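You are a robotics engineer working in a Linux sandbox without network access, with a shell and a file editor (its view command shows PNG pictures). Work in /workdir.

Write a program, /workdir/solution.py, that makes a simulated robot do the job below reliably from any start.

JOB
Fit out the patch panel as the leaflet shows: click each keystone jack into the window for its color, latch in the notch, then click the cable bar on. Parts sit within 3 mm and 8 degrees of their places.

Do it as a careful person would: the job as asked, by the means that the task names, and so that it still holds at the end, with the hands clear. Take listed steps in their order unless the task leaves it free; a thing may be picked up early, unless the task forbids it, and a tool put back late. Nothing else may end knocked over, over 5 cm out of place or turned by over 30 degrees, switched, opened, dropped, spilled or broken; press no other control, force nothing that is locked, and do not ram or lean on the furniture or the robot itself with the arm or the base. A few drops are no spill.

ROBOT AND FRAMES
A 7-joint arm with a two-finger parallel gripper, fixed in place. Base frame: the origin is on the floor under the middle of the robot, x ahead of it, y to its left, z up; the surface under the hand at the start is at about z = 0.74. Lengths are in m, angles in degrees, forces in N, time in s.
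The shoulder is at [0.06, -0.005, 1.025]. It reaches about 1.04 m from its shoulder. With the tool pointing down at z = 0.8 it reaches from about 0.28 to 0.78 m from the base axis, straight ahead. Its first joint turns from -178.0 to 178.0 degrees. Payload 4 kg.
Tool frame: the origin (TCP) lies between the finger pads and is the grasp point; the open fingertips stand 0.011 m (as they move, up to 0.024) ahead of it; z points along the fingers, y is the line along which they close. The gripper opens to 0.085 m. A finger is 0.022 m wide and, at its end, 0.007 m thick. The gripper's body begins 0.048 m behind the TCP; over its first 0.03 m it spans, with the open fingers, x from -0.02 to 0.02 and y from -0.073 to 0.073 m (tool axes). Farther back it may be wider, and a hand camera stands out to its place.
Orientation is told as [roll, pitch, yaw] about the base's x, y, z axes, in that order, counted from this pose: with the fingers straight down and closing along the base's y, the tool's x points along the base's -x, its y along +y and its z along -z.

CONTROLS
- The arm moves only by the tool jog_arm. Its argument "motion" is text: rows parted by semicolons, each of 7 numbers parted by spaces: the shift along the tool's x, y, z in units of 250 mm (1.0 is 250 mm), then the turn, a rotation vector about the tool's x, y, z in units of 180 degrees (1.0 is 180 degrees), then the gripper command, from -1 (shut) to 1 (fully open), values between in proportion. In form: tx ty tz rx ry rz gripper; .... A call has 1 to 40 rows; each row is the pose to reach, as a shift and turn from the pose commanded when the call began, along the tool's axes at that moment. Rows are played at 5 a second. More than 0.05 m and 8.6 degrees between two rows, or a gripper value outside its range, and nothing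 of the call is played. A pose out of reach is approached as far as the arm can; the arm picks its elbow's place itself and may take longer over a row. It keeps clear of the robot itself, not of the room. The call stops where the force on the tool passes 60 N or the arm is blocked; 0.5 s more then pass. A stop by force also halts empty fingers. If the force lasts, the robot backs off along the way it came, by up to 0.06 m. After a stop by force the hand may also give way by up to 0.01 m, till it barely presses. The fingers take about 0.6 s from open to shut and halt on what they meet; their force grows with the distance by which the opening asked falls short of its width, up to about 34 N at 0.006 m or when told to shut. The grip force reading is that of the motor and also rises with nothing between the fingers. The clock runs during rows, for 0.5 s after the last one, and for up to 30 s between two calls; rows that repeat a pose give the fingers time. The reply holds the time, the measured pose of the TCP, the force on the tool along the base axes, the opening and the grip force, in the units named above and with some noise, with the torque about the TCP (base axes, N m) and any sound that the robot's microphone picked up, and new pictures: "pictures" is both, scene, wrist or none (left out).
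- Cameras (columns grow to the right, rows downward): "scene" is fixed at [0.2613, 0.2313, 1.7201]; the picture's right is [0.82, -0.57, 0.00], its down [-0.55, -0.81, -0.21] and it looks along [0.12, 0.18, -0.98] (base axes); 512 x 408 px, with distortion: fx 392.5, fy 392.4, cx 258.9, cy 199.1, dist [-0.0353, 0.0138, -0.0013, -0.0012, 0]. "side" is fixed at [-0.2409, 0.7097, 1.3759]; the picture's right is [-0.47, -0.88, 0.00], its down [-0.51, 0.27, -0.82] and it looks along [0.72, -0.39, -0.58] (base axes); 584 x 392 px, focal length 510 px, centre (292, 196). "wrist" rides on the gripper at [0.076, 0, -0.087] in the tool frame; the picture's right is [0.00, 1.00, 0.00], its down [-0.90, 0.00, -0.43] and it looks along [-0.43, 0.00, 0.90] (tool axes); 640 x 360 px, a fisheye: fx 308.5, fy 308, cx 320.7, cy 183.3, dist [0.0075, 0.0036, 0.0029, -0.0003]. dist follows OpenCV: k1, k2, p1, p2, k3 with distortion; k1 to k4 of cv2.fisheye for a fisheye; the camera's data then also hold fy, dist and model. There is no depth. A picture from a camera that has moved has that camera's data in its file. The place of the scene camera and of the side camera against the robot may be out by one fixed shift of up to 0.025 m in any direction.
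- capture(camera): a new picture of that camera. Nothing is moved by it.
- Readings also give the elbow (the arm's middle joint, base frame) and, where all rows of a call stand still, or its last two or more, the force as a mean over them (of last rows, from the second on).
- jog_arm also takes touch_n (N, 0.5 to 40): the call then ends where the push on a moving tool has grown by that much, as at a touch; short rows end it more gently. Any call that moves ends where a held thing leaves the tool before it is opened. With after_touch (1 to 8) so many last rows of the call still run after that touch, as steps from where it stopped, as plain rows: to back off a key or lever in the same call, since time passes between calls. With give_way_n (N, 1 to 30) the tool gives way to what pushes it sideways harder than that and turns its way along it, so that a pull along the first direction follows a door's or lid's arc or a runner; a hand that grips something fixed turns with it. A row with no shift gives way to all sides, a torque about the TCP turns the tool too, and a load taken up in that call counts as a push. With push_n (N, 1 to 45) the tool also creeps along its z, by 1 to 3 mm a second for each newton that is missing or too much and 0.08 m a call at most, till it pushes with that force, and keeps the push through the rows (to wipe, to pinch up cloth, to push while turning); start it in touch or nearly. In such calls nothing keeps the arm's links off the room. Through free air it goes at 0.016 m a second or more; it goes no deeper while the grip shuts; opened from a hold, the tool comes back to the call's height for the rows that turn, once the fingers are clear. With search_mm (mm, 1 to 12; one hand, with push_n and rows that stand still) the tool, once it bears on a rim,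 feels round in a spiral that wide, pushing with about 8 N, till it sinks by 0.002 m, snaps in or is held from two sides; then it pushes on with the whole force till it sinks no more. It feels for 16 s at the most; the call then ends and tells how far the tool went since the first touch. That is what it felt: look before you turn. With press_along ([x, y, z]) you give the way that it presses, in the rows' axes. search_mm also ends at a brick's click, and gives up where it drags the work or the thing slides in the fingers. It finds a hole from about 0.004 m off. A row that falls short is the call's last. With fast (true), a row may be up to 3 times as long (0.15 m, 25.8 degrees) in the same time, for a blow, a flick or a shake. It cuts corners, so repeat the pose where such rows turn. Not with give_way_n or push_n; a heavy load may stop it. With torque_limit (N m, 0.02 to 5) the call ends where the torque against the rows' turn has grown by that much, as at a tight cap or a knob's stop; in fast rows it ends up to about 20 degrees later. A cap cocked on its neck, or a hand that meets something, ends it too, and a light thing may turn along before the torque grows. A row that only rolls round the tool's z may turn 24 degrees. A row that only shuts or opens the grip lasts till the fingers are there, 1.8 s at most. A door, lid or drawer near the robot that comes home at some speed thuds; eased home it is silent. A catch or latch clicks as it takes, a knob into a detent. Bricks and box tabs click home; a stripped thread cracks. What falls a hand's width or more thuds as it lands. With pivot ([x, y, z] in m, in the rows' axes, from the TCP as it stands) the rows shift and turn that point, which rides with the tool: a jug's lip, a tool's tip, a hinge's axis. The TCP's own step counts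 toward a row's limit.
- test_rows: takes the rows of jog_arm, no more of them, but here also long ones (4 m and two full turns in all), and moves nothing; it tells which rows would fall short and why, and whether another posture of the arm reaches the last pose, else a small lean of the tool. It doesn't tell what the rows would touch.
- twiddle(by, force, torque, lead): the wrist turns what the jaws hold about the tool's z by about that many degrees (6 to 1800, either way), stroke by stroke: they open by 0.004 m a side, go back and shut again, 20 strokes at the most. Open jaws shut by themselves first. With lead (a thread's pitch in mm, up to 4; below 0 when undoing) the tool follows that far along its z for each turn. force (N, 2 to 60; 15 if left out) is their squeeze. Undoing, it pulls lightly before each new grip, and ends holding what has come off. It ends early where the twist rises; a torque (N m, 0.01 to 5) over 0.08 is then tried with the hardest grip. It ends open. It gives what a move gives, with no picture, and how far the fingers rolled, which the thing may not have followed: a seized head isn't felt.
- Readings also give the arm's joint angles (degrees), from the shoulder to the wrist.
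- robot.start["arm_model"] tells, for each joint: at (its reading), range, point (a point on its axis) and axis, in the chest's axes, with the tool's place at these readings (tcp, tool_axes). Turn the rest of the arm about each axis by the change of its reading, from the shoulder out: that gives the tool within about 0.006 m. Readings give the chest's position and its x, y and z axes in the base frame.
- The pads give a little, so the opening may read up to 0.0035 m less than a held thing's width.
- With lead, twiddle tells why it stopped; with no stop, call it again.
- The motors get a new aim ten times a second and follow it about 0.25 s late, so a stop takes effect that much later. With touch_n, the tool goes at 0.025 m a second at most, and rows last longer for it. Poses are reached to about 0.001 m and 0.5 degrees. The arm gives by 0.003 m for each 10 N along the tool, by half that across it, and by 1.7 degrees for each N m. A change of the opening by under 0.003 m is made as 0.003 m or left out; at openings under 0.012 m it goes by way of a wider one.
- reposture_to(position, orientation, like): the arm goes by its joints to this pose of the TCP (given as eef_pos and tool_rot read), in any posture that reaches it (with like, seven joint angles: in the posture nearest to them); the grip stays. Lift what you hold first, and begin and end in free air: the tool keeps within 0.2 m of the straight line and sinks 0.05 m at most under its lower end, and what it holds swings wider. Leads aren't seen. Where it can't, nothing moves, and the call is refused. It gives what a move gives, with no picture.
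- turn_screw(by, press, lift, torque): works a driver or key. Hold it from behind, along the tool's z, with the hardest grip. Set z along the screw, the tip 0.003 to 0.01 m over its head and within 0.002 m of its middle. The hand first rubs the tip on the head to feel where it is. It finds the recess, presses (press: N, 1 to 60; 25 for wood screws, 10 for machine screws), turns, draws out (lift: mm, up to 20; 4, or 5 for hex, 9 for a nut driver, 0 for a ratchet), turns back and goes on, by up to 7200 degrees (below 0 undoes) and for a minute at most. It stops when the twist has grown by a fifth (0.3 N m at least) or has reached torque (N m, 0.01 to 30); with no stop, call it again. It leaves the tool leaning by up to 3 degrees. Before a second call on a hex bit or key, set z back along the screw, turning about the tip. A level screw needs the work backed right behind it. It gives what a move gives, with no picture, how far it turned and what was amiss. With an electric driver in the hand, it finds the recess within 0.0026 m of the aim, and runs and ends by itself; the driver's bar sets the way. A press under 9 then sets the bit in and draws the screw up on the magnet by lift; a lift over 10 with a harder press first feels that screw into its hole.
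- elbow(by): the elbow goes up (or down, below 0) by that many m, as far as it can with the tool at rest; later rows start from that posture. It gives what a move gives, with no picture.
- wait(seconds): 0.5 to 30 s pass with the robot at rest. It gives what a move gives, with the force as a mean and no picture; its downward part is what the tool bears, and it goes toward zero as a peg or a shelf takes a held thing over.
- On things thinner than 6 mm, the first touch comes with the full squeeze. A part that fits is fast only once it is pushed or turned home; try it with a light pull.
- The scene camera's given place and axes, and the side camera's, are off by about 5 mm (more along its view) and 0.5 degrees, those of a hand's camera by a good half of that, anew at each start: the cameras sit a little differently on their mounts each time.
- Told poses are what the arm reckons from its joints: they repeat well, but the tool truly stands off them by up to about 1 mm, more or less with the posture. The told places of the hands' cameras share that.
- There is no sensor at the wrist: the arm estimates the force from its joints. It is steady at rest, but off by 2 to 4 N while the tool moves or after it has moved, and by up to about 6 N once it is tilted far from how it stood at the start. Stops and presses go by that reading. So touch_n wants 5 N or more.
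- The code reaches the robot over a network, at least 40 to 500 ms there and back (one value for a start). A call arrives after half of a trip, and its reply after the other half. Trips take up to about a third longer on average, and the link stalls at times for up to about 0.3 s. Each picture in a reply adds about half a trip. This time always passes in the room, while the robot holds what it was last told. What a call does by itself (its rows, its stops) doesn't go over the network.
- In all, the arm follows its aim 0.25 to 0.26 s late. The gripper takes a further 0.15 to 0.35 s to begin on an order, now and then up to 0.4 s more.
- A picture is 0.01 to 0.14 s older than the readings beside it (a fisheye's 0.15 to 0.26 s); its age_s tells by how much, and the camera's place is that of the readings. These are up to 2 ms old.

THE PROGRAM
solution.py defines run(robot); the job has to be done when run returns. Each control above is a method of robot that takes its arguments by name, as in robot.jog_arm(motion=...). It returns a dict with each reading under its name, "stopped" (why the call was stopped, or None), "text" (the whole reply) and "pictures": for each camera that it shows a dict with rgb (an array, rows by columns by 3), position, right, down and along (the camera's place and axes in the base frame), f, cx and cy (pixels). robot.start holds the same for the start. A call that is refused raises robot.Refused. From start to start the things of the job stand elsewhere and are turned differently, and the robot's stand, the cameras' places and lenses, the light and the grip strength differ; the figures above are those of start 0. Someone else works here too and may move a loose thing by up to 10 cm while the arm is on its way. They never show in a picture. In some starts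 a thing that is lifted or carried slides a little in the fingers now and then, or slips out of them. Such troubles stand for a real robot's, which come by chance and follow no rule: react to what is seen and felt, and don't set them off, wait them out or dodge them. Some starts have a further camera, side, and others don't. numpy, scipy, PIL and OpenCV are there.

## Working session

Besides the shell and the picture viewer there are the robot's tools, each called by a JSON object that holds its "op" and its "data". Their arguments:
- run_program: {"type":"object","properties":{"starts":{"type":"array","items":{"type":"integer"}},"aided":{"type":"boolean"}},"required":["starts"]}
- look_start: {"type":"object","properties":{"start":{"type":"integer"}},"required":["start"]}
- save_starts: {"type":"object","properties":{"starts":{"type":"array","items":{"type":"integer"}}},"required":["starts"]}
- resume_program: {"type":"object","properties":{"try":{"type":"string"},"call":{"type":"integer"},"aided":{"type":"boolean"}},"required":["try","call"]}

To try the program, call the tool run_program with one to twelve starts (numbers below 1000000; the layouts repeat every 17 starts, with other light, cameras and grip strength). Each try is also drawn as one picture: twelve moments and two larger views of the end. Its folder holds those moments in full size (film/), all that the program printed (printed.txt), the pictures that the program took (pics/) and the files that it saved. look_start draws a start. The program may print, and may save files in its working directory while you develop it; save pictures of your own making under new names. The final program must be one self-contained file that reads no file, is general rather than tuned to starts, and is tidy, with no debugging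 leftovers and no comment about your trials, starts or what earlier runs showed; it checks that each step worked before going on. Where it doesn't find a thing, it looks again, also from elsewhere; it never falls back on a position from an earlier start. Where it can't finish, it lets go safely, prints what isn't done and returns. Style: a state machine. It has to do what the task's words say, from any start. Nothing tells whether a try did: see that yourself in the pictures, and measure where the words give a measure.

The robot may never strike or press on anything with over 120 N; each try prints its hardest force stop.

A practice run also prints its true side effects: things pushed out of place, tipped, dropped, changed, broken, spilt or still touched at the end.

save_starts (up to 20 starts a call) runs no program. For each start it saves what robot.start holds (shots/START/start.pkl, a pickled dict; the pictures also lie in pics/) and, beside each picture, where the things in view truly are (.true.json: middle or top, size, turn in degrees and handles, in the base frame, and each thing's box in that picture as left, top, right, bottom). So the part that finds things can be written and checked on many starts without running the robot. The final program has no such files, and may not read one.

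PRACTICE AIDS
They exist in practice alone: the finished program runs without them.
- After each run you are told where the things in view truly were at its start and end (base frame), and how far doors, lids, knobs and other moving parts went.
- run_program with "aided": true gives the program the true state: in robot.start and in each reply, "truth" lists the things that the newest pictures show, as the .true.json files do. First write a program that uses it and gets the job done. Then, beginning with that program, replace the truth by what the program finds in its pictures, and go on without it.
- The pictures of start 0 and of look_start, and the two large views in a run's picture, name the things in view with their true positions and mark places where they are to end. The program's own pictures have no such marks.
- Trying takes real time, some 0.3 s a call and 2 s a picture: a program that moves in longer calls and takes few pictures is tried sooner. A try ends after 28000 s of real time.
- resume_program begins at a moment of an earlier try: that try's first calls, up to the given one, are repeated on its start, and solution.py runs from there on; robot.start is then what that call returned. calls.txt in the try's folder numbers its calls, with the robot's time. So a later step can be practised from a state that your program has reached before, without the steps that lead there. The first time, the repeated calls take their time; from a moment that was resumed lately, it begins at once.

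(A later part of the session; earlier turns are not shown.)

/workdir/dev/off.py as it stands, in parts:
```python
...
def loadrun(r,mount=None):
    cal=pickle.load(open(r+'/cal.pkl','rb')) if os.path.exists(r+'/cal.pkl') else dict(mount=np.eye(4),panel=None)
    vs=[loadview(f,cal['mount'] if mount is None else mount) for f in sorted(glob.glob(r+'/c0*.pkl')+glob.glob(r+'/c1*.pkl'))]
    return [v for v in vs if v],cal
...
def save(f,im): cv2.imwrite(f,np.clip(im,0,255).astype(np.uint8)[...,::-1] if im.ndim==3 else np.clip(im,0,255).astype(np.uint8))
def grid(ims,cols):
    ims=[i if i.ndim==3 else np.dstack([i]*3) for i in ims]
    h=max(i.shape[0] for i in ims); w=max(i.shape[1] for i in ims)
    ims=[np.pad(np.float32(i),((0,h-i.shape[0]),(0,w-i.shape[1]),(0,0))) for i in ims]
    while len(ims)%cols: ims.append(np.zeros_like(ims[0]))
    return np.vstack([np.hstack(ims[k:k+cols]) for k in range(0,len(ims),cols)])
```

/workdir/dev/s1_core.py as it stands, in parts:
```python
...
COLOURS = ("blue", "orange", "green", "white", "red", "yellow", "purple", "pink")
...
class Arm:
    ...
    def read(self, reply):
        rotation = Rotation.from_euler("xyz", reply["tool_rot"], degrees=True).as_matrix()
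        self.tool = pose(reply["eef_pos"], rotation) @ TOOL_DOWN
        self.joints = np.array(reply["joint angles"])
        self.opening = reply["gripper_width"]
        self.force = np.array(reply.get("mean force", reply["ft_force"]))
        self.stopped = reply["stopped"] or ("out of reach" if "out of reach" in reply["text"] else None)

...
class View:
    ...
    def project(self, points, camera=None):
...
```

{"op": "run_program", "data": {"starts": [1,2,3,4,5,6,7,8,9,10,11,12], "aided": true}}

```text
start 1: the program ran to its end; ended at 166 s after 78 calls; force stops 0; side effects: none; picture: runs/015_start1/film.png
truly, at the start (base frame, m): blue keystone middle [0.222, 0.293, 0.756], turned 87.0 degrees; orange keystone middle [-0.013, 0.571, 0.756], turned 105.0 degrees; green keystone middle [0.304, 0.209, 0.756], turned -7.0 degrees; white keystone middle [0.152, 0.621, 0.756], turned -99.0 degrees; red keystone middle [0.082, 0.729, 0.756], turned 159.0 degrees; yellow keystone middle [0.291, 0.34, 0.756], turned -176.0 degrees; purple keystone middle [0.03, 0.771, 0.756], turned 148.0 degrees; pink keystone middle [0.429, 0.375, 0.756], turned 173.0 degrees; cable bar middle [0.32, 0.552, 0.753], turned -7.0 degrees; panel kit board middle [0.173, 0.499, 0.748], turned -45.0 degrees; patch panel middle [0.184, 0.509, 0.759], turned -45.0 degrees
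truly, at the end (base frame, m): blue keystone middle [0.222, 0.293, 0.756], turned 87.0 degrees; orange keystone middle [-0.013, 0.571, 0.756], turned 105.0 degrees; green keystone middle [0.304, 0.209, 0.756], turned -7.0 degrees; white keystone middle [0.152, 0.621, 0.756], turned -99.0 degrees; red keystone middle [0.082, 0.729, 0.756], turned 159.0 degrees; yellow keystone middle [0.291, 0.34, 0.756], turned -176.0 degrees; purple keystone middle [0.03, 0.771, 0.756], turned 148.0 degrees; pink keystone middle [0.429, 0.375, 0.756], turned 173.0 degrees; cable bar middle [0.32, 0.552, 0.753], turned -7.0 degrees; panel leaflet middle [0.543, 0.677, 0.873], turned -33.0 degrees; patch panel middle [0.184, 0.509, 0.759], turned -45.0 degrees; panel kit board middle [0.173, 0.499, 0.748], turned -45.0 degrees
first [0.18174515 0.50921003 0.76160357] 1.0
cal [0.18323504 0.51037163 0.75896663] -44.96247577889894 [ 0.00215247 -0.00181213  0.00189845] [-0.26933337  0.02065048 -0.04216389] 0.958886780518659
{'name': 'patch panel', 'centre': [0.184, 0.509, 0.759], 'size': [0.25, 0.044, 0.023], 'yaw': -45.0, 'tilt': 0, 'foot_top_z': [0.748, 0.771]}

start 2: the program ran to its end; ended at 180 s after 78 calls; force stops 0; side effects: none; picture: runs/015_start2/film.png
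truly, at the start (base frame, m): blue keystone middle [0.571, 0.294, 0.756], turned -1.0 degrees; orange keystone middle [0.361, 0.426, 0.756], turned 17.0 degrees; green keystone middle [0.648, 0.262, 0.756], turned 146.0 degrees; white keystone middle [0.506, 0.566, 0.753], turned 45.0 degrees; red keystone middle [0.346, 0.626, 0.756], turned 36.0 degrees; yellow keystone middle [0.608, 0.354, 0.756], turned 18.0 degrees; purple keystone middle [0.264, 0.414, 0.751], turned -139.0 degrees; pink keystone middle [0.722, 0.305, 0.756], turned 119.0 degrees; cable bar middle [0.521, 0.493, 0.77], turned -45.0 degrees; panel kit board middle [0.456, 0.428, 0.748], turned -45.0 degrees; patch panel middle [0.467, 0.438, 0.759], turned -45.0 degrees
truly, at the end (base frame, m): blue keystone middle [0.571, 0.294, 0.756], turned -1.0 degrees; orange keystone middle [0.361, 0.426, 0.756], turned 17.0 degrees; green keystone middle [0.648, 0.262, 0.756], turned 146.0 degrees; white keystone middle [0.506, 0.566, 0.753], turned 45.0 degrees; red keystone middle [0.346, 0.626, 0.756], turned 36.0 degrees; yellow keystone middle [0.608, 0.354, 0.756], turned 18.0 degrees; purple keystone middle [0.264, 0.414, 0.751], turned -139.0 degrees; pink keystone middle [0.722, 0.305, 0.756], turned 119.0 degrees; cable bar middle [0.521, 0.493, 0.77], turned -45.0 degrees; patch panel middle [0.467, 0.438, 0.759], turned -45.0 degrees; panel kit board middle [0.456, 0.428, 0.748], turned -45.0 degrees; panel leaflet middle [0.685, 0.641, 0.873], turned -53.0 degrees
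first [0.47024044 0.43990097 0.76162209] 0.995
cal [0.46776258 0.4379571  0.75880144] -44.95063076846428 [-3.69957834e-03  9.26312110e-05  2.35176579e-03] [-0.24957135  0.11550037  0.21500156] 0.9373837569745815
{'name': 'patch panel', 'centre': [0.467, 0.438, 0.759], 'size': [0.25, 0.044, 0.023], 'yaw': -45.0, 'tilt': 0, 'foot_top_z': [0.748, 0.771]}

start 3: the program ran to its end; ended at 163 s after 78 calls; force stops 0; side effects: none; picture: runs/015_start3/film.png
truly, at the start (base frame, m): blue keystone middle [0.487, 0.356, 0.756], turned 41.0 degrees; orange keystone middle [0.22, 0.649, 0.752], turned 55.0 degrees; green keystone middle [0.481, 0.264, 0.756], turned 75.0 degrees; white keystone middle [0.096, 0.688, 0.756], turned 125.0 degrees; red keystone middle [0.143, 0.675, 0.756], turned -7.0 degrees; yellow keystone middle [0.426, 0.393, 0.756], turned 63.0 degrees; purple keystone middle [0.053, 0.43, 0.753], turned -135.0 degrees; pink keystone middle [0.206, 0.274, 0.753], turned -116.0 degrees; cable bar middle [0.309, 0.493, 0.77], turned -45.0 degrees
truly, at the end (base frame, m): blue keystone middle [0.487, 0.356, 0.756], turned 41.0 degrees; orange keystone middle [0.22, 0.649, 0.752], turned 54.0 degrees; green keystone middle [0.481, 0.264, 0.756], turned 75.0 degrees; white keystone middle [0.096, 0.688, 0.756], turned 125.0 degrees; red keystone middle [0.134, 0.609, 0.756], turned -32.0 degrees; yellow keystone middle [0.426, 0.393, 0.756], turned 63.0 degrees; purple keystone middle [0.053, 0.43, 0.753], turned -135.0 degrees; pink keystone middle [0.206, 0.274, 0.753], turned -116.0 degrees; cable bar middle [0.309, 0.493, 0.77], turned -45.0 degrees; patch panel middle [0.255, 0.438, 0.759], turned -45.0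 degrees; panel kit board middle [0.244, 0.428, 0.748], turned -45.0 degrees; panel leaflet middle [0.578, 0.655, 0.873], turned -59.0 degrees
first [0.24900277 0.43827753 0.75216795] 1.0
cal [0.25338548 0.43750881 0.7592268 ] -45.031126523365344 [ 0.00231501  0.00350008 -0.00796551] [ 0.16988665  0.00490694 -0.18556673] 0.9480600750938674
{'name': 'patch panel', 'centre': [0.255, 0.438, 0.759], 'size': [0.25, 0.044, 0.023], 'yaw': -45.0, 'tilt': 0, 'foot_top_z': [0.748, 0.771]}

start 4: the program ran to its end; ended at 170 s after 78 calls; force stops 0; side effects: none; picture: runs/015_start4/film.png
truly, at the start (base frame, m): blue keystone middle [0.347, 0.235, 0.756], turned -50.0 degrees; orange keystone middle [0.197, 0.43, 0.756], turned 164.0 degrees; green keystone middle [0.607, 0.267, 0.756], turned -155.0 degrees; white keystone middle [0.264, 0.416, 0.756], turned 8.0 degrees; red keystone middle [0.253, 0.631, 0.756], turned -31.0 degrees; yellow keystone middle [0.472, 0.292, 0.756], turned -132.0 degrees; purple keystone middle [0.148, 0.422, 0.756], turned -153.0 degrees; pink keystone middle [0.528, 0.13, 0.753], turned -45.0 degrees; cable bar middle [0.508, 0.422, 0.753], turned 114.0 degrees; patch panel middle [0.361, 0.403, 0.759], turned -45.0 degrees; panel kit board middle [0.35, 0.392, 0.748], turned -45.0 degrees
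truly, at the end (base frame, m): blue keystone middle [0.347, 0.235, 0.756], turned -50.0 degrees; orange keystone middle [0.197, 0.43, 0.756], turned 164.0 degrees; green keystone middle [0.607, 0.267, 0.756], turned -155.0 degrees; white keystone middle [0.264, 0.416, 0.756], turned 8.0 degrees; red keystone middle [0.253, 0.631, 0.756], turned -31.0 degrees; yellow keystone middle [0.472, 0.292, 0.756], turned -132.0 degrees; purple keystone middle [0.148, 0.422, 0.756], turned -153.0 degrees; pink keystone middle [0.528, 0.13, 0.753], turned -45.0 degrees; cable bar middle [0.508, 0.422, 0.753], turned 114.0 degrees; patch panel middle [0.361, 0.403, 0.759], turned -45.0 degrees; panel leaflet middle [0.668, 0.574, 0.873], turned -41.0 degrees; panel kit board middle [0.35, 0.392, 0.748], turned -45.0 degrees
first [0.35959197 0.40878624 0.76004607] 1.0
cal [0.35896167 0.40384793 0.75812487] -44.98429463010989 [-0.0005832   0.00262066  0.00126068] [-0.38392923 -0.17709487 -0.06341886] 0.9664981036662452
{'name': 'patch panel', 'centre': [0.361, 0.403, 0.759], 'size': [0.25, 0.044, 0.023], 'yaw': -45.0, 'tilt': 0, 'foot_top_z': [0.748, 0.771]}

start 5: the program ran to its end; ended at 193 s after 78 calls; force stops 0; side effects: none; picture: runs/015_start5/film.png
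truly, at the start (base frame, m): blue keystone middle [0.484, 0.308, 0.756], turned -37.0 degrees; orange keystone middle [0.056, 0.556, 0.756], turned -170.0 degrees; green keystone middle [0.615, 0.318, 0.754], turned 63.0 degrees; white keystone middle [0.208, 0.364, 0.756], turned -100.0 degrees; red keystone middle [0.259, 0.583, 0.756], turned -165.0 degrees; yellow keystone middle [0.513, 0.438, 0.748], turned 36.0 degrees; purple keystone middle [0.104, 0.507, 0.756], turned -145.0 degrees; pink keystone middle [0.434, 0.183, 0.756], turned 125.0 degrees; cable bar middle [0.42, 0.557, 0.752], turned 159.0 degrees; patch panel middle [0.325, 0.438, 0.759], turned -45.0 degrees; panel kit board middle [0.315, 0.428, 0.748], turned -45.0 degrees
truly, at the end (base frame, m): blue keystone middle [0.484, 0.308, 0.756], turned -37.0 degrees; orange keystone middle [0.056, 0.556, 0.756], turned -170.0 degrees; green keystone middle [0.615, 0.318, 0.754], turned 63.0 degrees; white keystone middle [0.208, 0.364, 0.756], turned -100.0 degrees; red keystone middle [0.259, 0.583, 0.756], turned -165.0 degrees; yellow keystone middle [0.513, 0.438, 0.748], turned 36.0 degrees; purple keystone middle [0.104, 0.507, 0.756], turned -145.0 degrees; pink keystone middle [0.434, 0.183, 0.756], turned 125.0 degrees; cable bar middle [0.42, 0.557, 0.752], turned 159.0 degrees; patch panel middle [0.325, 0.438, 0.759], turned -45.0 degrees; panel kit board middle [0.315, 0.428, 0.748], turned -45.0 degrees; panel leaflet middle [0.591, 0.698, 0.873], turned -37.0 degrees
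first [0.32771747 0.4428301  0.75641219] 1.0
cal [0.32654916 0.43858823 0.75860291] -45.02998202607883 [-0.00322314  0.00280027 -0.00283311] [-0.14132821  0.22291557  0.11502187] 0.9578947368421052
{'name': 'patch panel', 'centre': [0.325, 0.438, 0.759], 'size': [0.25, 0.044, 0.023], 'yaw': -45.0, 'tilt': 0, 'foot_top_z': [0.748, 0.771]}

start 6: the program ran to its end; ended at 167 s after 78 calls; force stops 0; side effects: none; picture: runs/015_start6/film.png
truly, at the start (base frame, m): blue keystone middle [0.327, 0.58, 0.756], turned -18.0 degrees; orange keystone middle [0.194, 0.432, 0.754], turned -135.0 degrees; green keystone middle [0.397, 0.257, 0.756], turned -60.0 degrees; white keystone middle [0.107, 0.533, 0.756], turned -104.0 degrees; red keystone middle [0.16, 0.545, 0.756], turned 2.0 degrees; yellow keystone middle [0.355, 0.553, 0.756], turned 53.0 degrees; purple keystone middle [0.183, 0.758, 0.756], turned 162.0 degrees; pink keystone middle [0.431, 0.354, 0.756], turned -41.0 degrees; cable bar middle [0.457, 0.531, 0.755], turned 128.0 degrees; patch panel middle [0.29, 0.544, 0.759], turned -45.0 degrees; panel kit board middle [0.279, 0.534, 0.748], turned -45.0 degrees
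truly, at the end (base frame, m): blue keystone middle [0.327, 0.58, 0.756], turned -18.0 degrees; orange keystone middle [0.194, 0.432, 0.754], turned -135.0 degrees; green keystone middle [0.397, 0.257, 0.756], turned -60.0 degrees; white keystone middle [0.107, 0.533, 0.756], turned -104.0 degrees; red keystone middle [0.16, 0.545, 0.756], turned 2.0 degrees; yellow keystone middle [0.355, 0.553, 0.756], turned 53.0 degrees; purple keystone middle [0.183, 0.758, 0.756], turned 162.0 degrees; pink keystone middle [0.431, 0.354, 0.756], turned -41.0 degrees; cable bar middle [0.457, 0.531, 0.755], turned 128.0 degrees; patch panel middle [0.29, 0.544, 0.759], turned -45.0 degrees; panel kit board middle [0.279, 0.534, 0.748], turned -45.0 degrees; panel leaflet middle [0.543, 0.719, 0.873], turned -35.0 degrees
first [0.28619958 0.54575184 0.75717809] 0.9950980392156863
cal [0.28874405 0.54579867 0.75862022] -44.96627681121531 [ 0.00168195 -0.00027004 -0.00284001] [-0.33149437  0.06061313 -0.4527978 ] 0.9486866218692731
{'name': 'patch panel', 'centre': [0.29, 0.544, 0.759], 'size': [0.25, 0.044, 0.023], 'yaw': -45.0, 'tilt': 0, 'foot_top_z': [0.748, 0.771]}

start 7: the program ran to its end; ended at 168 s after 78 calls; force stops 0; side effects: none; picture: runs/015_start7/film.png
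truly, at the start (base frame, m): blue keystone middle [0.687, 0.123, 0.748], turned 80.0 degrees; orange keystone middle [0.469, 0.321, 0.756], turned -82.0 degrees; green keystone middle [0.493, -0.064, 0.756], turned 54.0 degrees; white keystone middle [0.474, 0.237, 0.756], turned -9.0 degrees; red keystone middle [0.45, 0.4, 0.756], turned 165.0 degrees; yellow keystone middle [0.424, 0.007, 0.756], turned -96.0 degrees; purple keystone middle [0.42, 0.359, 0.756], turned -39.0 degrees; pink keystone middle [0.475, -0.108, 0.756], turned -94.0 degrees; cable bar middle [0.617, 0.18, 0.77], turned -90.0 degrees; patch panel middle [0.54, 0.18, 0.759], turned -90.0 degrees; panel kit board middle [0.525, 0.18, 0.748], turned -90.0 degrees
truly, at the end (base frame, m): blue keystone middle [0.687, 0.123, 0.748], turned 80.0 degrees; orange keystone middle [0.469, 0.321, 0.756], turned -82.0 degrees; green keystone middle [0.493, -0.064, 0.756], turned 54.0 degrees; white keystone middle [0.474, 0.237, 0.756], turned -9.0 degrees; red keystone middle [0.45, 0.4, 0.756], turned 165.0 degrees; yellow keystone middle [0.485, 0.021, 0.756], turned -74.0 degrees; purple keystone middle [0.42, 0.359, 0.756], turned -39.0 degrees; pink keystone middle [0.475, -0.108, 0.756], turned -94.0 degrees; cable bar middle [0.617, 0.18, 0.77], turned -90.0 degrees; patch panel middle [0.54, 0.18, 0.759], turned -90.0 degrees; panel kit board middle [0.525, 0.18, 0.748], turned -90.0 degrees; panel leaflet middle [0.84, 0.167, 0.873], turned -95.0 degrees
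first [0.54244445 0.18061861 0.76353372] 1.0
cal [0.54150479 0.17997836 0.75872063] -89.97702349197183 [0.00034764 0.00061895 0.00492157] [0.02058712 0.06645215 0.36335454] 0.9682436811406351
{'name': 'patch panel', 'centre': [0.54, 0.18, 0.759], 'size': [0.25, 0.044, 0.023], 'yaw': -90.0, 'tilt': 0, 'foot_top_z': [0.748, 0.771]}

start 8: the program ran to its end; ended at 178 s after 78 calls; force stops 0; side effects: none; picture: runs/015_start8/film.png
truly, at the start (base frame, m): blue keystone middle [0.436, 0.401, 0.756], turned -149.0 degrees; orange keystone middle [0.102, 0.594, 0.756], turned -61.0 degrees; green keystone middle [0.404, 0.272, 0.756], turned 120.0 degrees; white keystone middle [0.143, 0.504, 0.756], turned -108.0 degrees; red keystone middle [0.131, 0.671, 0.756], turned -20.0 degrees; yellow keystone middle [0.471, 0.433, 0.756], turned -96.0 degrees; purple keystone middle [0.16, 0.582, 0.756], turned -37.0 degrees; pink keystone middle [0.458, 0.278, 0.754], turned -45.0 degrees; cable bar middle [0.368, 0.604, 0.755], turned -25.0 degrees; patch panel middle [0.29, 0.544, 0.759], turned -45.0 degrees; panel kit board middle [0.279, 0.534, 0.748], turned -45.0 degrees
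truly, at the end (base frame, m): blue keystone middle [0.436, 0.401, 0.756], turned -149.0 degrees; orange keystone middle [0.102, 0.594, 0.756], turned -61.0 degrees; green keystone middle [0.404, 0.272, 0.756], turned 120.0 degrees; white keystone middle [0.143, 0.504, 0.756], turned -108.0 degrees; red keystone middle [0.131, 0.671, 0.756], turned -20.0 degrees; yellow keystone middle [0.471, 0.433, 0.756], turned -96.0 degrees; purple keystone middle [0.16, 0.582, 0.756], turned -37.0 degrees; pink keystone middle [0.458, 0.278, 0.754], turned -45.0 degrees; cable bar middle [0.368, 0.604, 0.755], turned -25.0 degrees; panel leaflet middle [0.573, 0.664, 0.873], turned -48.0 degrees; patch panel middle [0.29, 0.544, 0.759], turned -45.0 degrees; panel kit board middle [0.279, 0.534, 0.748], turned -45.0 degrees
first [0.28700704 0.545098   0.75976117] 1.0
cal [0.2898262  0.54639758 0.75842652] -44.985210650805215 [ 0.00327325 -0.002053    0.00101789] [-0.21077054 -0.07883587  0.21805224] 0.9488916256157636
{'name': 'patch panel', 'centre': [0.29, 0.544, 0.759], 'size': [0.25, 0.044, 0.023], 'yaw': -45.0, 'tilt': 0, 'foot_top_z': [0.748, 0.771]}

start 9: the program ran to its end; ended at 181 s after 78 calls; force stops 0; side effects: none; picture: runs/015_start9/film.png
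truly, at the start (base frame, m): blue keystone middle [0.288, 0.211, 0.756], turned 165.0 degrees; orange keystone middle [0.131, 0.367, 0.756], turned -86.0 degrees; green keystone middle [0.368, 0.11, 0.751], turned -117.0 degrees; white keystone middle [0.078, 0.611, 0.756], turned 11.0 degrees; red keystone middle [0.073, 0.694, 0.753], turned 138.0 degrees; yellow keystone middle [0.334, 0.467, 0.756], turned 146.0 degrees; purple keystone middle [0.19, 0.582, 0.756], turned 66.0 degrees; pink keystone middle [0.323, 0.179, 0.756], turned -77.0 degrees; cable bar middle [0.366, 0.5, 0.755], turned 140.0 degrees; patch panel middle [0.255, 0.438, 0.759], turned -45.0 degrees; panel kit board middle [0.244, 0.428, 0.748], turned -45.0 degrees
truly, at the end (base frame, m): blue keystone middle [0.288, 0.211, 0.756], turned 165.0 degrees; orange keystone middle [0.131, 0.367, 0.756], turned -86.0 degrees; green keystone middle [0.368, 0.11, 0.751], turned -117.0 degrees; white keystone middle [0.078, 0.611, 0.756], turned 11.0 degrees; red keystone middle [0.073, 0.694, 0.753], turned 138.0 degrees; yellow keystone middle [0.334, 0.467, 0.756], turned 146.0 degrees; purple keystone middle [0.19, 0.582, 0.756], turned 66.0 degrees; pink keystone middle [0.323, 0.179, 0.756], turned -77.0 degrees; cable bar middle [0.366, 0.5, 0.755], turned 140.0 degrees; patch panel middle [0.255, 0.438, 0.759], turned -45.0 degrees; panel kit board middle [0.244, 0.428, 0.748], turned -45.0 degrees; panel leaflet middle [0.481, 0.742, 0.873], turned -54.0 degrees
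first [0.25075179 0.43663957 0.76095261] 0.9950980392156863
cal [0.2536451  0.43704985 0.75956362] -44.99849609401759 [ 0.00149504 -0.00099097  0.00164797] [-0.11256759  0.19372384  0.12042411] 0.967150979153506
{'name': 'patch panel', 'centre': [0.255, 0.438, 0.759], 'size': [0.25, 0.044, 0.023], 'yaw': -45.0, 'tilt': 0, 'foot_top_z': [0.748, 0.771]}

start 10: the program ran to its end; ended at 157 s after 78 calls; force stops 0; side effects: none; picture: runs/015_start10/film.png
truly, at the start (base frame, m): blue keystone middle [0.298, 0.353, 0.756], turned -78.0 degrees; orange keystone middle [0.208, 0.722, 0.756], turned -6.0 degrees; green keystone middle [0.411, 0.247, 0.756], turned -51.0 degrees; white keystone middle [0.19, 0.686, 0.756], turned -67.0 degrees; red keystone middle [0.217, 0.788, 0.753], turned 41.0 degrees; yellow keystone middle [0.344, 0.328, 0.756], turned -47.0 degrees; purple keystone middle [0.337, 0.665, 0.754], turned 45.0 degrees; pink keystone middle [0.343, 0.278, 0.753], turned -135.0 degrees; cable bar middle [0.438, 0.544, 0.754], turned -18.0 degrees; patch panel middle [0.29, 0.544, 0.759], turned -45.0 degrees; panel kit board middle [0.279, 0.534, 0.748], turned -45.0 degrees
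truly, at the end (base frame, m): blue keystone middle [0.298, 0.353, 0.756], turned -78.0 degrees; orange keystone middle [0.208, 0.722, 0.756], turned -6.0 degrees; green keystone middle [0.411, 0.247, 0.756], turned -51.0 degrees; white keystone middle [0.19, 0.686, 0.756], turned -67.0 degrees; red keystone middle [0.217, 0.788, 0.753], turned 41.0 degrees; yellow keystone middle [0.344, 0.328, 0.756], turned -47.0 degrees; purple keystone middle [0.337, 0.665, 0.754], turned 45.0 degrees; pink keystone middle [0.343, 0.278, 0.753], turned -135.0 degrees; cable bar middle [0.438, 0.544, 0.754], turned -18.0 degrees; patch panel middle [0.29, 0.544, 0.759], turned -45.0 degrees; panel leaflet middle [0.611, 0.758, 0.873], turned -36.0 degrees; panel kit board middle [0.279, 0.534, 0.748], turned -45.0 degrees
first [0.28802558 0.54188742 0.76450466] 0.9803921568627451
cal [0.2900778  0.54345243 0.75813733] -45.0202321931472 [ 0.00147685 -0.00013727  0.00592365] [-0.16457295  0.12596388  0.08303772] 0.9392265193370166
{'name': 'patch panel', 'centre': [0.29, 0.544, 0.759], 'size': [0.25, 0.044, 0.023], 'yaw': -45.0, 'tilt': 0, 'foot_top_z': [0.748, 0.771]}

start 11: the program ran to its end; ended at 178 s after 78 calls; force stops 0; side effects: none; picture: runs/015_start11/film.png
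truly, at the start (base frame, m): blue keystone middle [0.556, 0.3, 0.756], turned -80.0 degrees; orange keystone middle [0.365, 0.601, 0.756], turned -134.0 degrees; green keystone middle [0.599, 0.315, 0.756], turned 55.0 degrees; white keystone middle [0.432, 0.514, 0.756], turned 136.0 degrees; red keystone middle [0.166, 0.512, 0.756], turned -139.0 degrees; yellow keystone middle [0.561, 0.374, 0.756], turned 40.0 degrees; purple keystone middle [0.335, 0.267, 0.751], turned -97.0 degrees; pink keystone middle [0.483, 0.178, 0.756], turned -46.0 degrees; cable bar middle [0.544, 0.478, 0.754], turned 126.0 degrees; panel kit board middle [0.385, 0.428, 0.748], turned -45.0 degrees; patch panel middle [0.396, 0.438, 0.759], turned -45.0 degrees
truly, at the end (base frame, m): blue keystone middle [0.556, 0.3, 0.756], turned -80.0 degrees; orange keystone middle [0.365, 0.601, 0.756], turned -134.0 degrees; green keystone middle [0.599, 0.315, 0.756], turned 55.0 degrees; white keystone middle [0.432, 0.514, 0.756], turned 136.0 degrees; red keystone middle [0.166, 0.512, 0.756], turned -139.0 degrees; yellow keystone middle [0.53, 0.424, 0.756], turned 61.0 degrees; purple keystone middle [0.335, 0.267, 0.751], turned -97.0 degrees; pink keystone middle [0.483, 0.178, 0.756], turned -46.0 degrees; cable bar middle [0.544, 0.478, 0.754], turned 126.0 degrees; patch panel middle [0.396, 0.438, 0.759], turned -45.0 degrees; panel kit board middle [0.385, 0.428, 0.748], turned -45.0 degrees; panel leaflet middle [0.75, 0.607, 0.873], turned -57.0 degrees
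first [0.39769365 0.43908563 0.75407858] 1.0
cal [0.39702026 0.43923452 0.75857732] -45.08138458336634 [-0.0006352  -0.000371   -0.00481519] [ 0.01064461  0.01180728 -0.03214887] 0.9623921085080148
{'name': 'patch panel', 'centre': [0.396, 0.438, 0.759], 'size': [0.25, 0.044, 0.023], 'yaw': -45.0, 'tilt': 0, 'foot_top_z': [0.748, 0.771]}

start 12: the program ran to its end; ended at 175 s after 78 calls; force stops 0; side effects: none; picture: runs/015_start12/film.png
truly, at the start (base frame, m): blue keystone middle [0.422, 0.479, 0.756], turned -122.0 degrees; orange keystone middle [0.116, 0.714, 0.756], turned 146.0 degrees; green keystone middle [0.43, 0.263, 0.756], turned -42.0 degrees; white keystone middle [0.189, 0.545, 0.756], turned -106.0 degrees; red keystone middle [0.146, 0.528, 0.756], turned -180.0 degrees; yellow keystone middle [0.285, 0.301, 0.748], turned -67.0 degrees; purple keystone middle [0.228, 0.755, 0.756], turned -11.0 degrees; pink keystone middle [0.475, 0.257, 0.756], turned 88.0 degrees; cable bar middle [0.38, 0.564, 0.77], turned -45.0 degrees; patch panel middle [0.325, 0.509, 0.759], turned -45.0 degrees; panel kit board middle [0.315, 0.499, 0.748], turned -45.0 degrees
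truly, at the end (base frame, m): blue keystone middle [0.406, 0.541, 0.756], turned -128.0 degrees; orange keystone middle [0.116, 0.714, 0.756], turned 146.0 degrees; green keystone middle [0.43, 0.263, 0.756], turned -42.0 degrees; white keystone middle [0.189, 0.545, 0.756], turned -106.0 degrees; red keystone middle [0.146, 0.528, 0.756], turned -180.0 degrees; yellow keystone middle [0.285, 0.301, 0.748], turned -67.0 degrees; purple keystone middle [0.228, 0.755, 0.756], turned -11.0 degrees; pink keystone middle [0.475, 0.257, 0.756], turned 88.0 degrees; cable bar middle [0.38, 0.564, 0.77], turned -45.0 degrees; patch panel middle [0.325, 0.509, 0.759], turned -45.0 degrees; panel kit board middle [0.315, 0.499, 0.748], turned -45.0 degrees; panel leaflet middle [0.65, 0.635, 0.873], turned -25.0 degrees
first [0.32537199 0.51032905 0.75778412] 0.9803921568627451
cal [0.32698274 0.50963397 0.75865134] -44.96133024401908 [ 0.00031458  0.00062827 -0.00031667] [-0.06072931  0.14024119  0.10614355] 0.9386464263124604
{'name': 'patch panel', 'centre': [0.325, 0.509, 0.759], 'size': [0.25, 0.044, 0.023], 'yaw': -45.0, 'tilt': 0, 'foot_top_z': [0.748, 0.771]}
```

{"op": "run_program", "data": {"starts": [13,14,15,16], "aided": true}}

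```text
start 13: the program ran to its end; ended at 170 s after 78 calls; force stops 0; side effects: none; picture: runs/016_start13/film.png
truly, at the start (base frame, m): blue keystone middle [0.428, 0.199, 0.756], turned -56.0 degrees; orange keystone middle [0.248, 0.59, 0.756], turned -73.0 degrees; green keystone middle [0.596, 0.271, 0.756], turned 95.0 degrees; white keystone middle [0.252, 0.43, 0.756], turned 92.0 degrees; red keystone middle [0.074, 0.522, 0.756], turned 160.0 degrees; yellow keystone middle [0.594, 0.376, 0.748], turned 48.0 degrees; purple keystone middle [0.285, 0.571, 0.756], turned -32.0 degrees; pink keystone middle [0.455, 0.131, 0.756], turned 3.0 degrees; cable bar middle [0.427, 0.467, 0.757], turned -39.0 degrees; patch panel middle [0.361, 0.403, 0.759], turned -45.0 degrees; panel kit board middle [0.35, 0.392, 0.748], turned -45.0 degrees
truly, at the end (base frame, m): blue keystone middle [0.428, 0.199, 0.756], turned -56.0 degrees; orange keystone middle [0.248, 0.59, 0.756], turned -73.0 degrees; green keystone middle [0.596, 0.271, 0.756], turned 95.0 degrees; white keystone middle [0.252, 0.43, 0.756], turned 92.0 degrees; red keystone middle [0.074, 0.522, 0.756], turned 160.0 degrees; yellow keystone middle [0.594, 0.376, 0.748], turned 48.0 degrees; purple keystone middle [0.285, 0.571, 0.756], turned -32.0 degrees; pink keystone middle [0.455, 0.131, 0.756], turned 3.0 degrees; cable bar middle [0.427, 0.467, 0.757], turned -39.0 degrees; patch panel middle [0.361, 0.403, 0.759], turned -45.0 degrees; panel kit board middle [0.35, 0.392, 0.748], turned -45.0 degrees; panel leaflet middle [0.698, 0.498, 0.873], turned -36.0 degrees
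first [0.36103029 0.40540583 0.75499304] 1.0
cal [0.36165403 0.40428749 0.75827987] -45.028195360234726 [ 0.00023113 -0.00089486 -0.00402081] [-0.26441911  0.03128377 -0.15708293] 0.9584120982986768
{'name': 'patch panel', 'centre': [0.361, 0.403, 0.759], 'size': [0.25, 0.044, 0.023], 'yaw': -45.0, 'tilt': 0, 'foot_top_z': [0.748, 0.771]}

start 14: the program ran to its end; ended at 173 s after 78 calls; force stops 0; side effects: none; picture: runs/016_start14/film.png
truly, at the start (base frame, m): blue keystone middle [0.264, 0.387, 0.756], turned 115.0 degrees; orange keystone middle [0.122, 0.815, 0.753], turned 135.0 degrees; green keystone middle [0.385, 0.314, 0.756], turned 152.0 degrees; white keystone middle [0.166, 0.759, 0.756], turned 69.0 degrees; red keystone middle [0.039, 0.703, 0.756], turned 13.0 degrees; yellow keystone middle [0.474, 0.573, 0.748], turned 54.0 degrees; purple keystone middle [0.038, 0.58, 0.752], turned -149.0 degrees; pink keystone middle [0.514, 0.401, 0.756], turned 57.0 degrees; cable bar middle [0.344, 0.599, 0.77], turned -45.0 degrees; patch panel middle [0.29, 0.544, 0.759], turned -45.0 degrees; panel kit board middle [0.279, 0.534, 0.748], turned -45.0 degrees
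truly, at the end (base frame, m): blue keystone middle [0.264, 0.387, 0.756], turned 115.0 degrees; orange keystone middle [0.122, 0.815, 0.753], turned 135.0 degrees; green keystone middle [0.385, 0.314, 0.756], turned 152.0 degrees; white keystone middle [0.166, 0.759, 0.756], turned 69.0 degrees; red keystone middle [0.039, 0.703, 0.756], turned 13.0 degrees; yellow keystone middle [0.474, 0.573, 0.748], turned 54.0 degrees; purple keystone middle [0.038, 0.58, 0.752], turned -149.0 degrees; pink keystone middle [0.514, 0.401, 0.756], turned 57.0 degrees; cable bar middle [0.344, 0.599, 0.77], turned -45.0 degrees; patch panel middle [0.29, 0.544, 0.759], turned -45.0 degrees; panel kit board middle [0.279, 0.534, 0.748], turned -45.0 degrees; panel leaflet middle [0.64, 0.698, 0.873], turned -38.0 degrees
first [0.29046836 0.5441959  0.75870338] 0.9950980392156863
cal [0.29130857 0.54514453 0.7585505 ] -45.040539917318235 [ 0.0006276   0.00105422 -0.0005513 ] [ 0.14363544  0.06358477 -0.03729932] 0.955719557195572
{'name': 'patch panel', 'centre': [0.29, 0.544, 0.759], 'size': [0.25, 0.044, 0.023], 'yaw': -45.0, 'tilt': 0, 'foot_top_z': [0.748, 0.771]}

start 15: the program ran to its end; ended at 166 s after 78 calls; force stops 0; side effects: none; picture: runs/016_start15/film.png
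truly, at the start (base frame, m): blue keystone middle [0.33, 0.125, 0.751], turned -166.0 degrees; orange keystone middle [0.534, 0.543, 0.752], turned 90.0 degrees; green keystone middle [0.388, -0.031, 0.756], turned -148.0 degrees; white keystone middle [0.374, 0.491, 0.756], turned 88.0 degrees; red keystone middle [0.576, 0.371, 0.756], turned -7.0 degrees; yellow keystone middle [0.618, 0.151, 0.748], turned -89.0 degrees; purple keystone middle [0.438, 0.542, 0.752], turned 90.0 degrees; pink keystone middle [0.46, -0.082, 0.753], turned -109.0 degrees; cable bar middle [0.553, 0.176, 0.757], turned 90.0 degrees; patch panel middle [0.49, 0.23, 0.759], turned -90.0 degrees; panel kit board middle [0.475, 0.23, 0.748], turned -90.0 degrees
truly, at the end (base frame, m): blue keystone middle [0.33, 0.125, 0.751], turned -166.0 degrees; orange keystone middle [0.534, 0.543, 0.752], turned 90.0 degrees; green keystone middle [0.388, -0.031, 0.756], turned -148.0 degrees; white keystone middle [0.374, 0.491, 0.756], turned 88.0 degrees; red keystone middle [0.576, 0.371, 0.756], turned -7.0 degrees; yellow keystone middle [0.618, 0.151, 0.748], turned -89.0 degrees; purple keystone middle [0.438, 0.542, 0.752], turned 90.0 degrees; pink keystone middle [0.46, -0.082, 0.753], turned -109.0 degrees; cable bar middle [0.553, 0.176, 0.757], turned 90.0 degrees; patch panel middle [0.49, 0.23, 0.759], turned -90.0 degrees; panel kit board middle [0.475, 0.23, 0.748], turned -90.0 degrees; panel leaflet middle [0.786, 0.24, 0.873], turned -77.0 degrees
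first [0.49177562 0.22923414 0.75083111] 1.0
cal [0.48942988 0.22927255 0.75865503] -89.9205273853073 [-0.00324397 -0.0010369  -0.00875772] [-0.16192992  0.01726964  0.00705248] 0.9277180406212664
{'name': 'patch panel', 'centre': [0.49, 0.23, 0.759], 'size': [0.25, 0.044, 0.023], 'yaw': -90.0, 'tilt': 0, 'foot_top_z': [0.748, 0.771]}

start 16: the program ran to its end; ended at 167 s after 78 calls; force stops 0; side effects: none; picture: runs/016_start16/film.png
truly, at the start (base frame, m): blue keystone middle [0.413, 0.126, 0.756], turned -32.0 degrees; orange keystone middle [0.659, 0.213, 0.754], turned 0.0 degrees; green keystone middle [0.637, -0.132, 0.752], turned -75.0 degrees; white keystone middle [0.406, 0.313, 0.756], turned 143.0 degrees; red keystone middle [0.564, 0.445, 0.756], turned -137.0 degrees; yellow keystone middle [0.601, 0.002, 0.756], turned -66.0 degrees; purple keystone middle [0.447, 0.297, 0.756], turned 80.0 degrees; pink keystone middle [0.64, -0.075, 0.756], turned -74.0 degrees; cable bar middle [0.691, 0.174, 0.753], turned 60.0 degrees; panel kit board middle [0.525, 0.18, 0.748], turned -90.0 degrees; patch panel middle [0.54, 0.18, 0.759], turned -90.0 degrees
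truly, at the end (base frame, m): blue keystone middle [0.413, 0.126, 0.756], turned -32.0 degrees; orange keystone middle [0.659, 0.213, 0.754], turned 0.0 degrees; green keystone middle [0.637, -0.132, 0.752], turned -75.0 degrees; white keystone middle [0.406, 0.313, 0.756], turned 143.0 degrees; red keystone middle [0.564, 0.445, 0.756], turned -137.0 degrees; yellow keystone middle [0.601, 0.002, 0.756], turned -66.0 degrees; purple keystone middle [0.447, 0.297, 0.756], turned 80.0 degrees; pink keystone middle [0.64, -0.075, 0.756], turned -74.0 degrees; cable bar middle [0.691, 0.174, 0.753], turned 60.0 degrees; patch panel middle [0.54, 0.18, 0.759], turned -90.0 degrees; panel kit board middle [0.525, 0.18, 0.748], turned -90.0 degrees; panel leaflet middle [0.898, 0.035, 0.873], turned -87.0 degrees
first [0.53997382 0.17981095 0.75918773] 0.9950980392156863
cal [0.54107312 0.17928978 0.75847371] -89.96571283099382 [ 1.52089793e-03 -1.57099182e-04 -1.60453892e-05] [-0.06781313 -0.04924488 -0.24832627] 0.9594423320659062
{'name': 'patch panel', 'centre': [0.54, 0.18, 0.759], 'size': [0.25, 0.044, 0.023], 'yaw': -90.0, 'tilt': 0, 'foot_top_z': [0.748, 0.771]}
```

```bash
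cd /workdir; cat >> dev/off.py <<'E'
RUNS=['/workdir/runs/014_start0']+[f'/workdir/runs/015_start{i}' for i in range(1,13)]+[f'/workdir/runs/016_start{i}' for i in range(13,17)]
def crop(v,p,r=48,s=2):
    u=v.project(p); M=np.array([[s,0,r*s-u[0]*s],[0,s,r*s-u[1]*s]],float)
    return cv2.warpAffine(v.rgb,M,(2*r*s,2*r*s),flags=cv2.INTER_CUBIC) if s!=1 else cv2.warpAffine(v.rgb,M,(2*r,2*r)),M
E
python - <<'E'
exec(open('/workdir/dev/off.py').read())
ims=[]
for r in RUNS:
    vs,cal=loadrun(r)
    for c in COLOURS:
        w=[v for v in vs if v.tag==c]
        for v in (w[0],w[2]):
            ims.append(crop(v,np.array(v.truth[c+' keystone']['centre']),48,1)[0])
save('/tmp/m.png',grid(ims,16))
E
```

```text
(no output)
```

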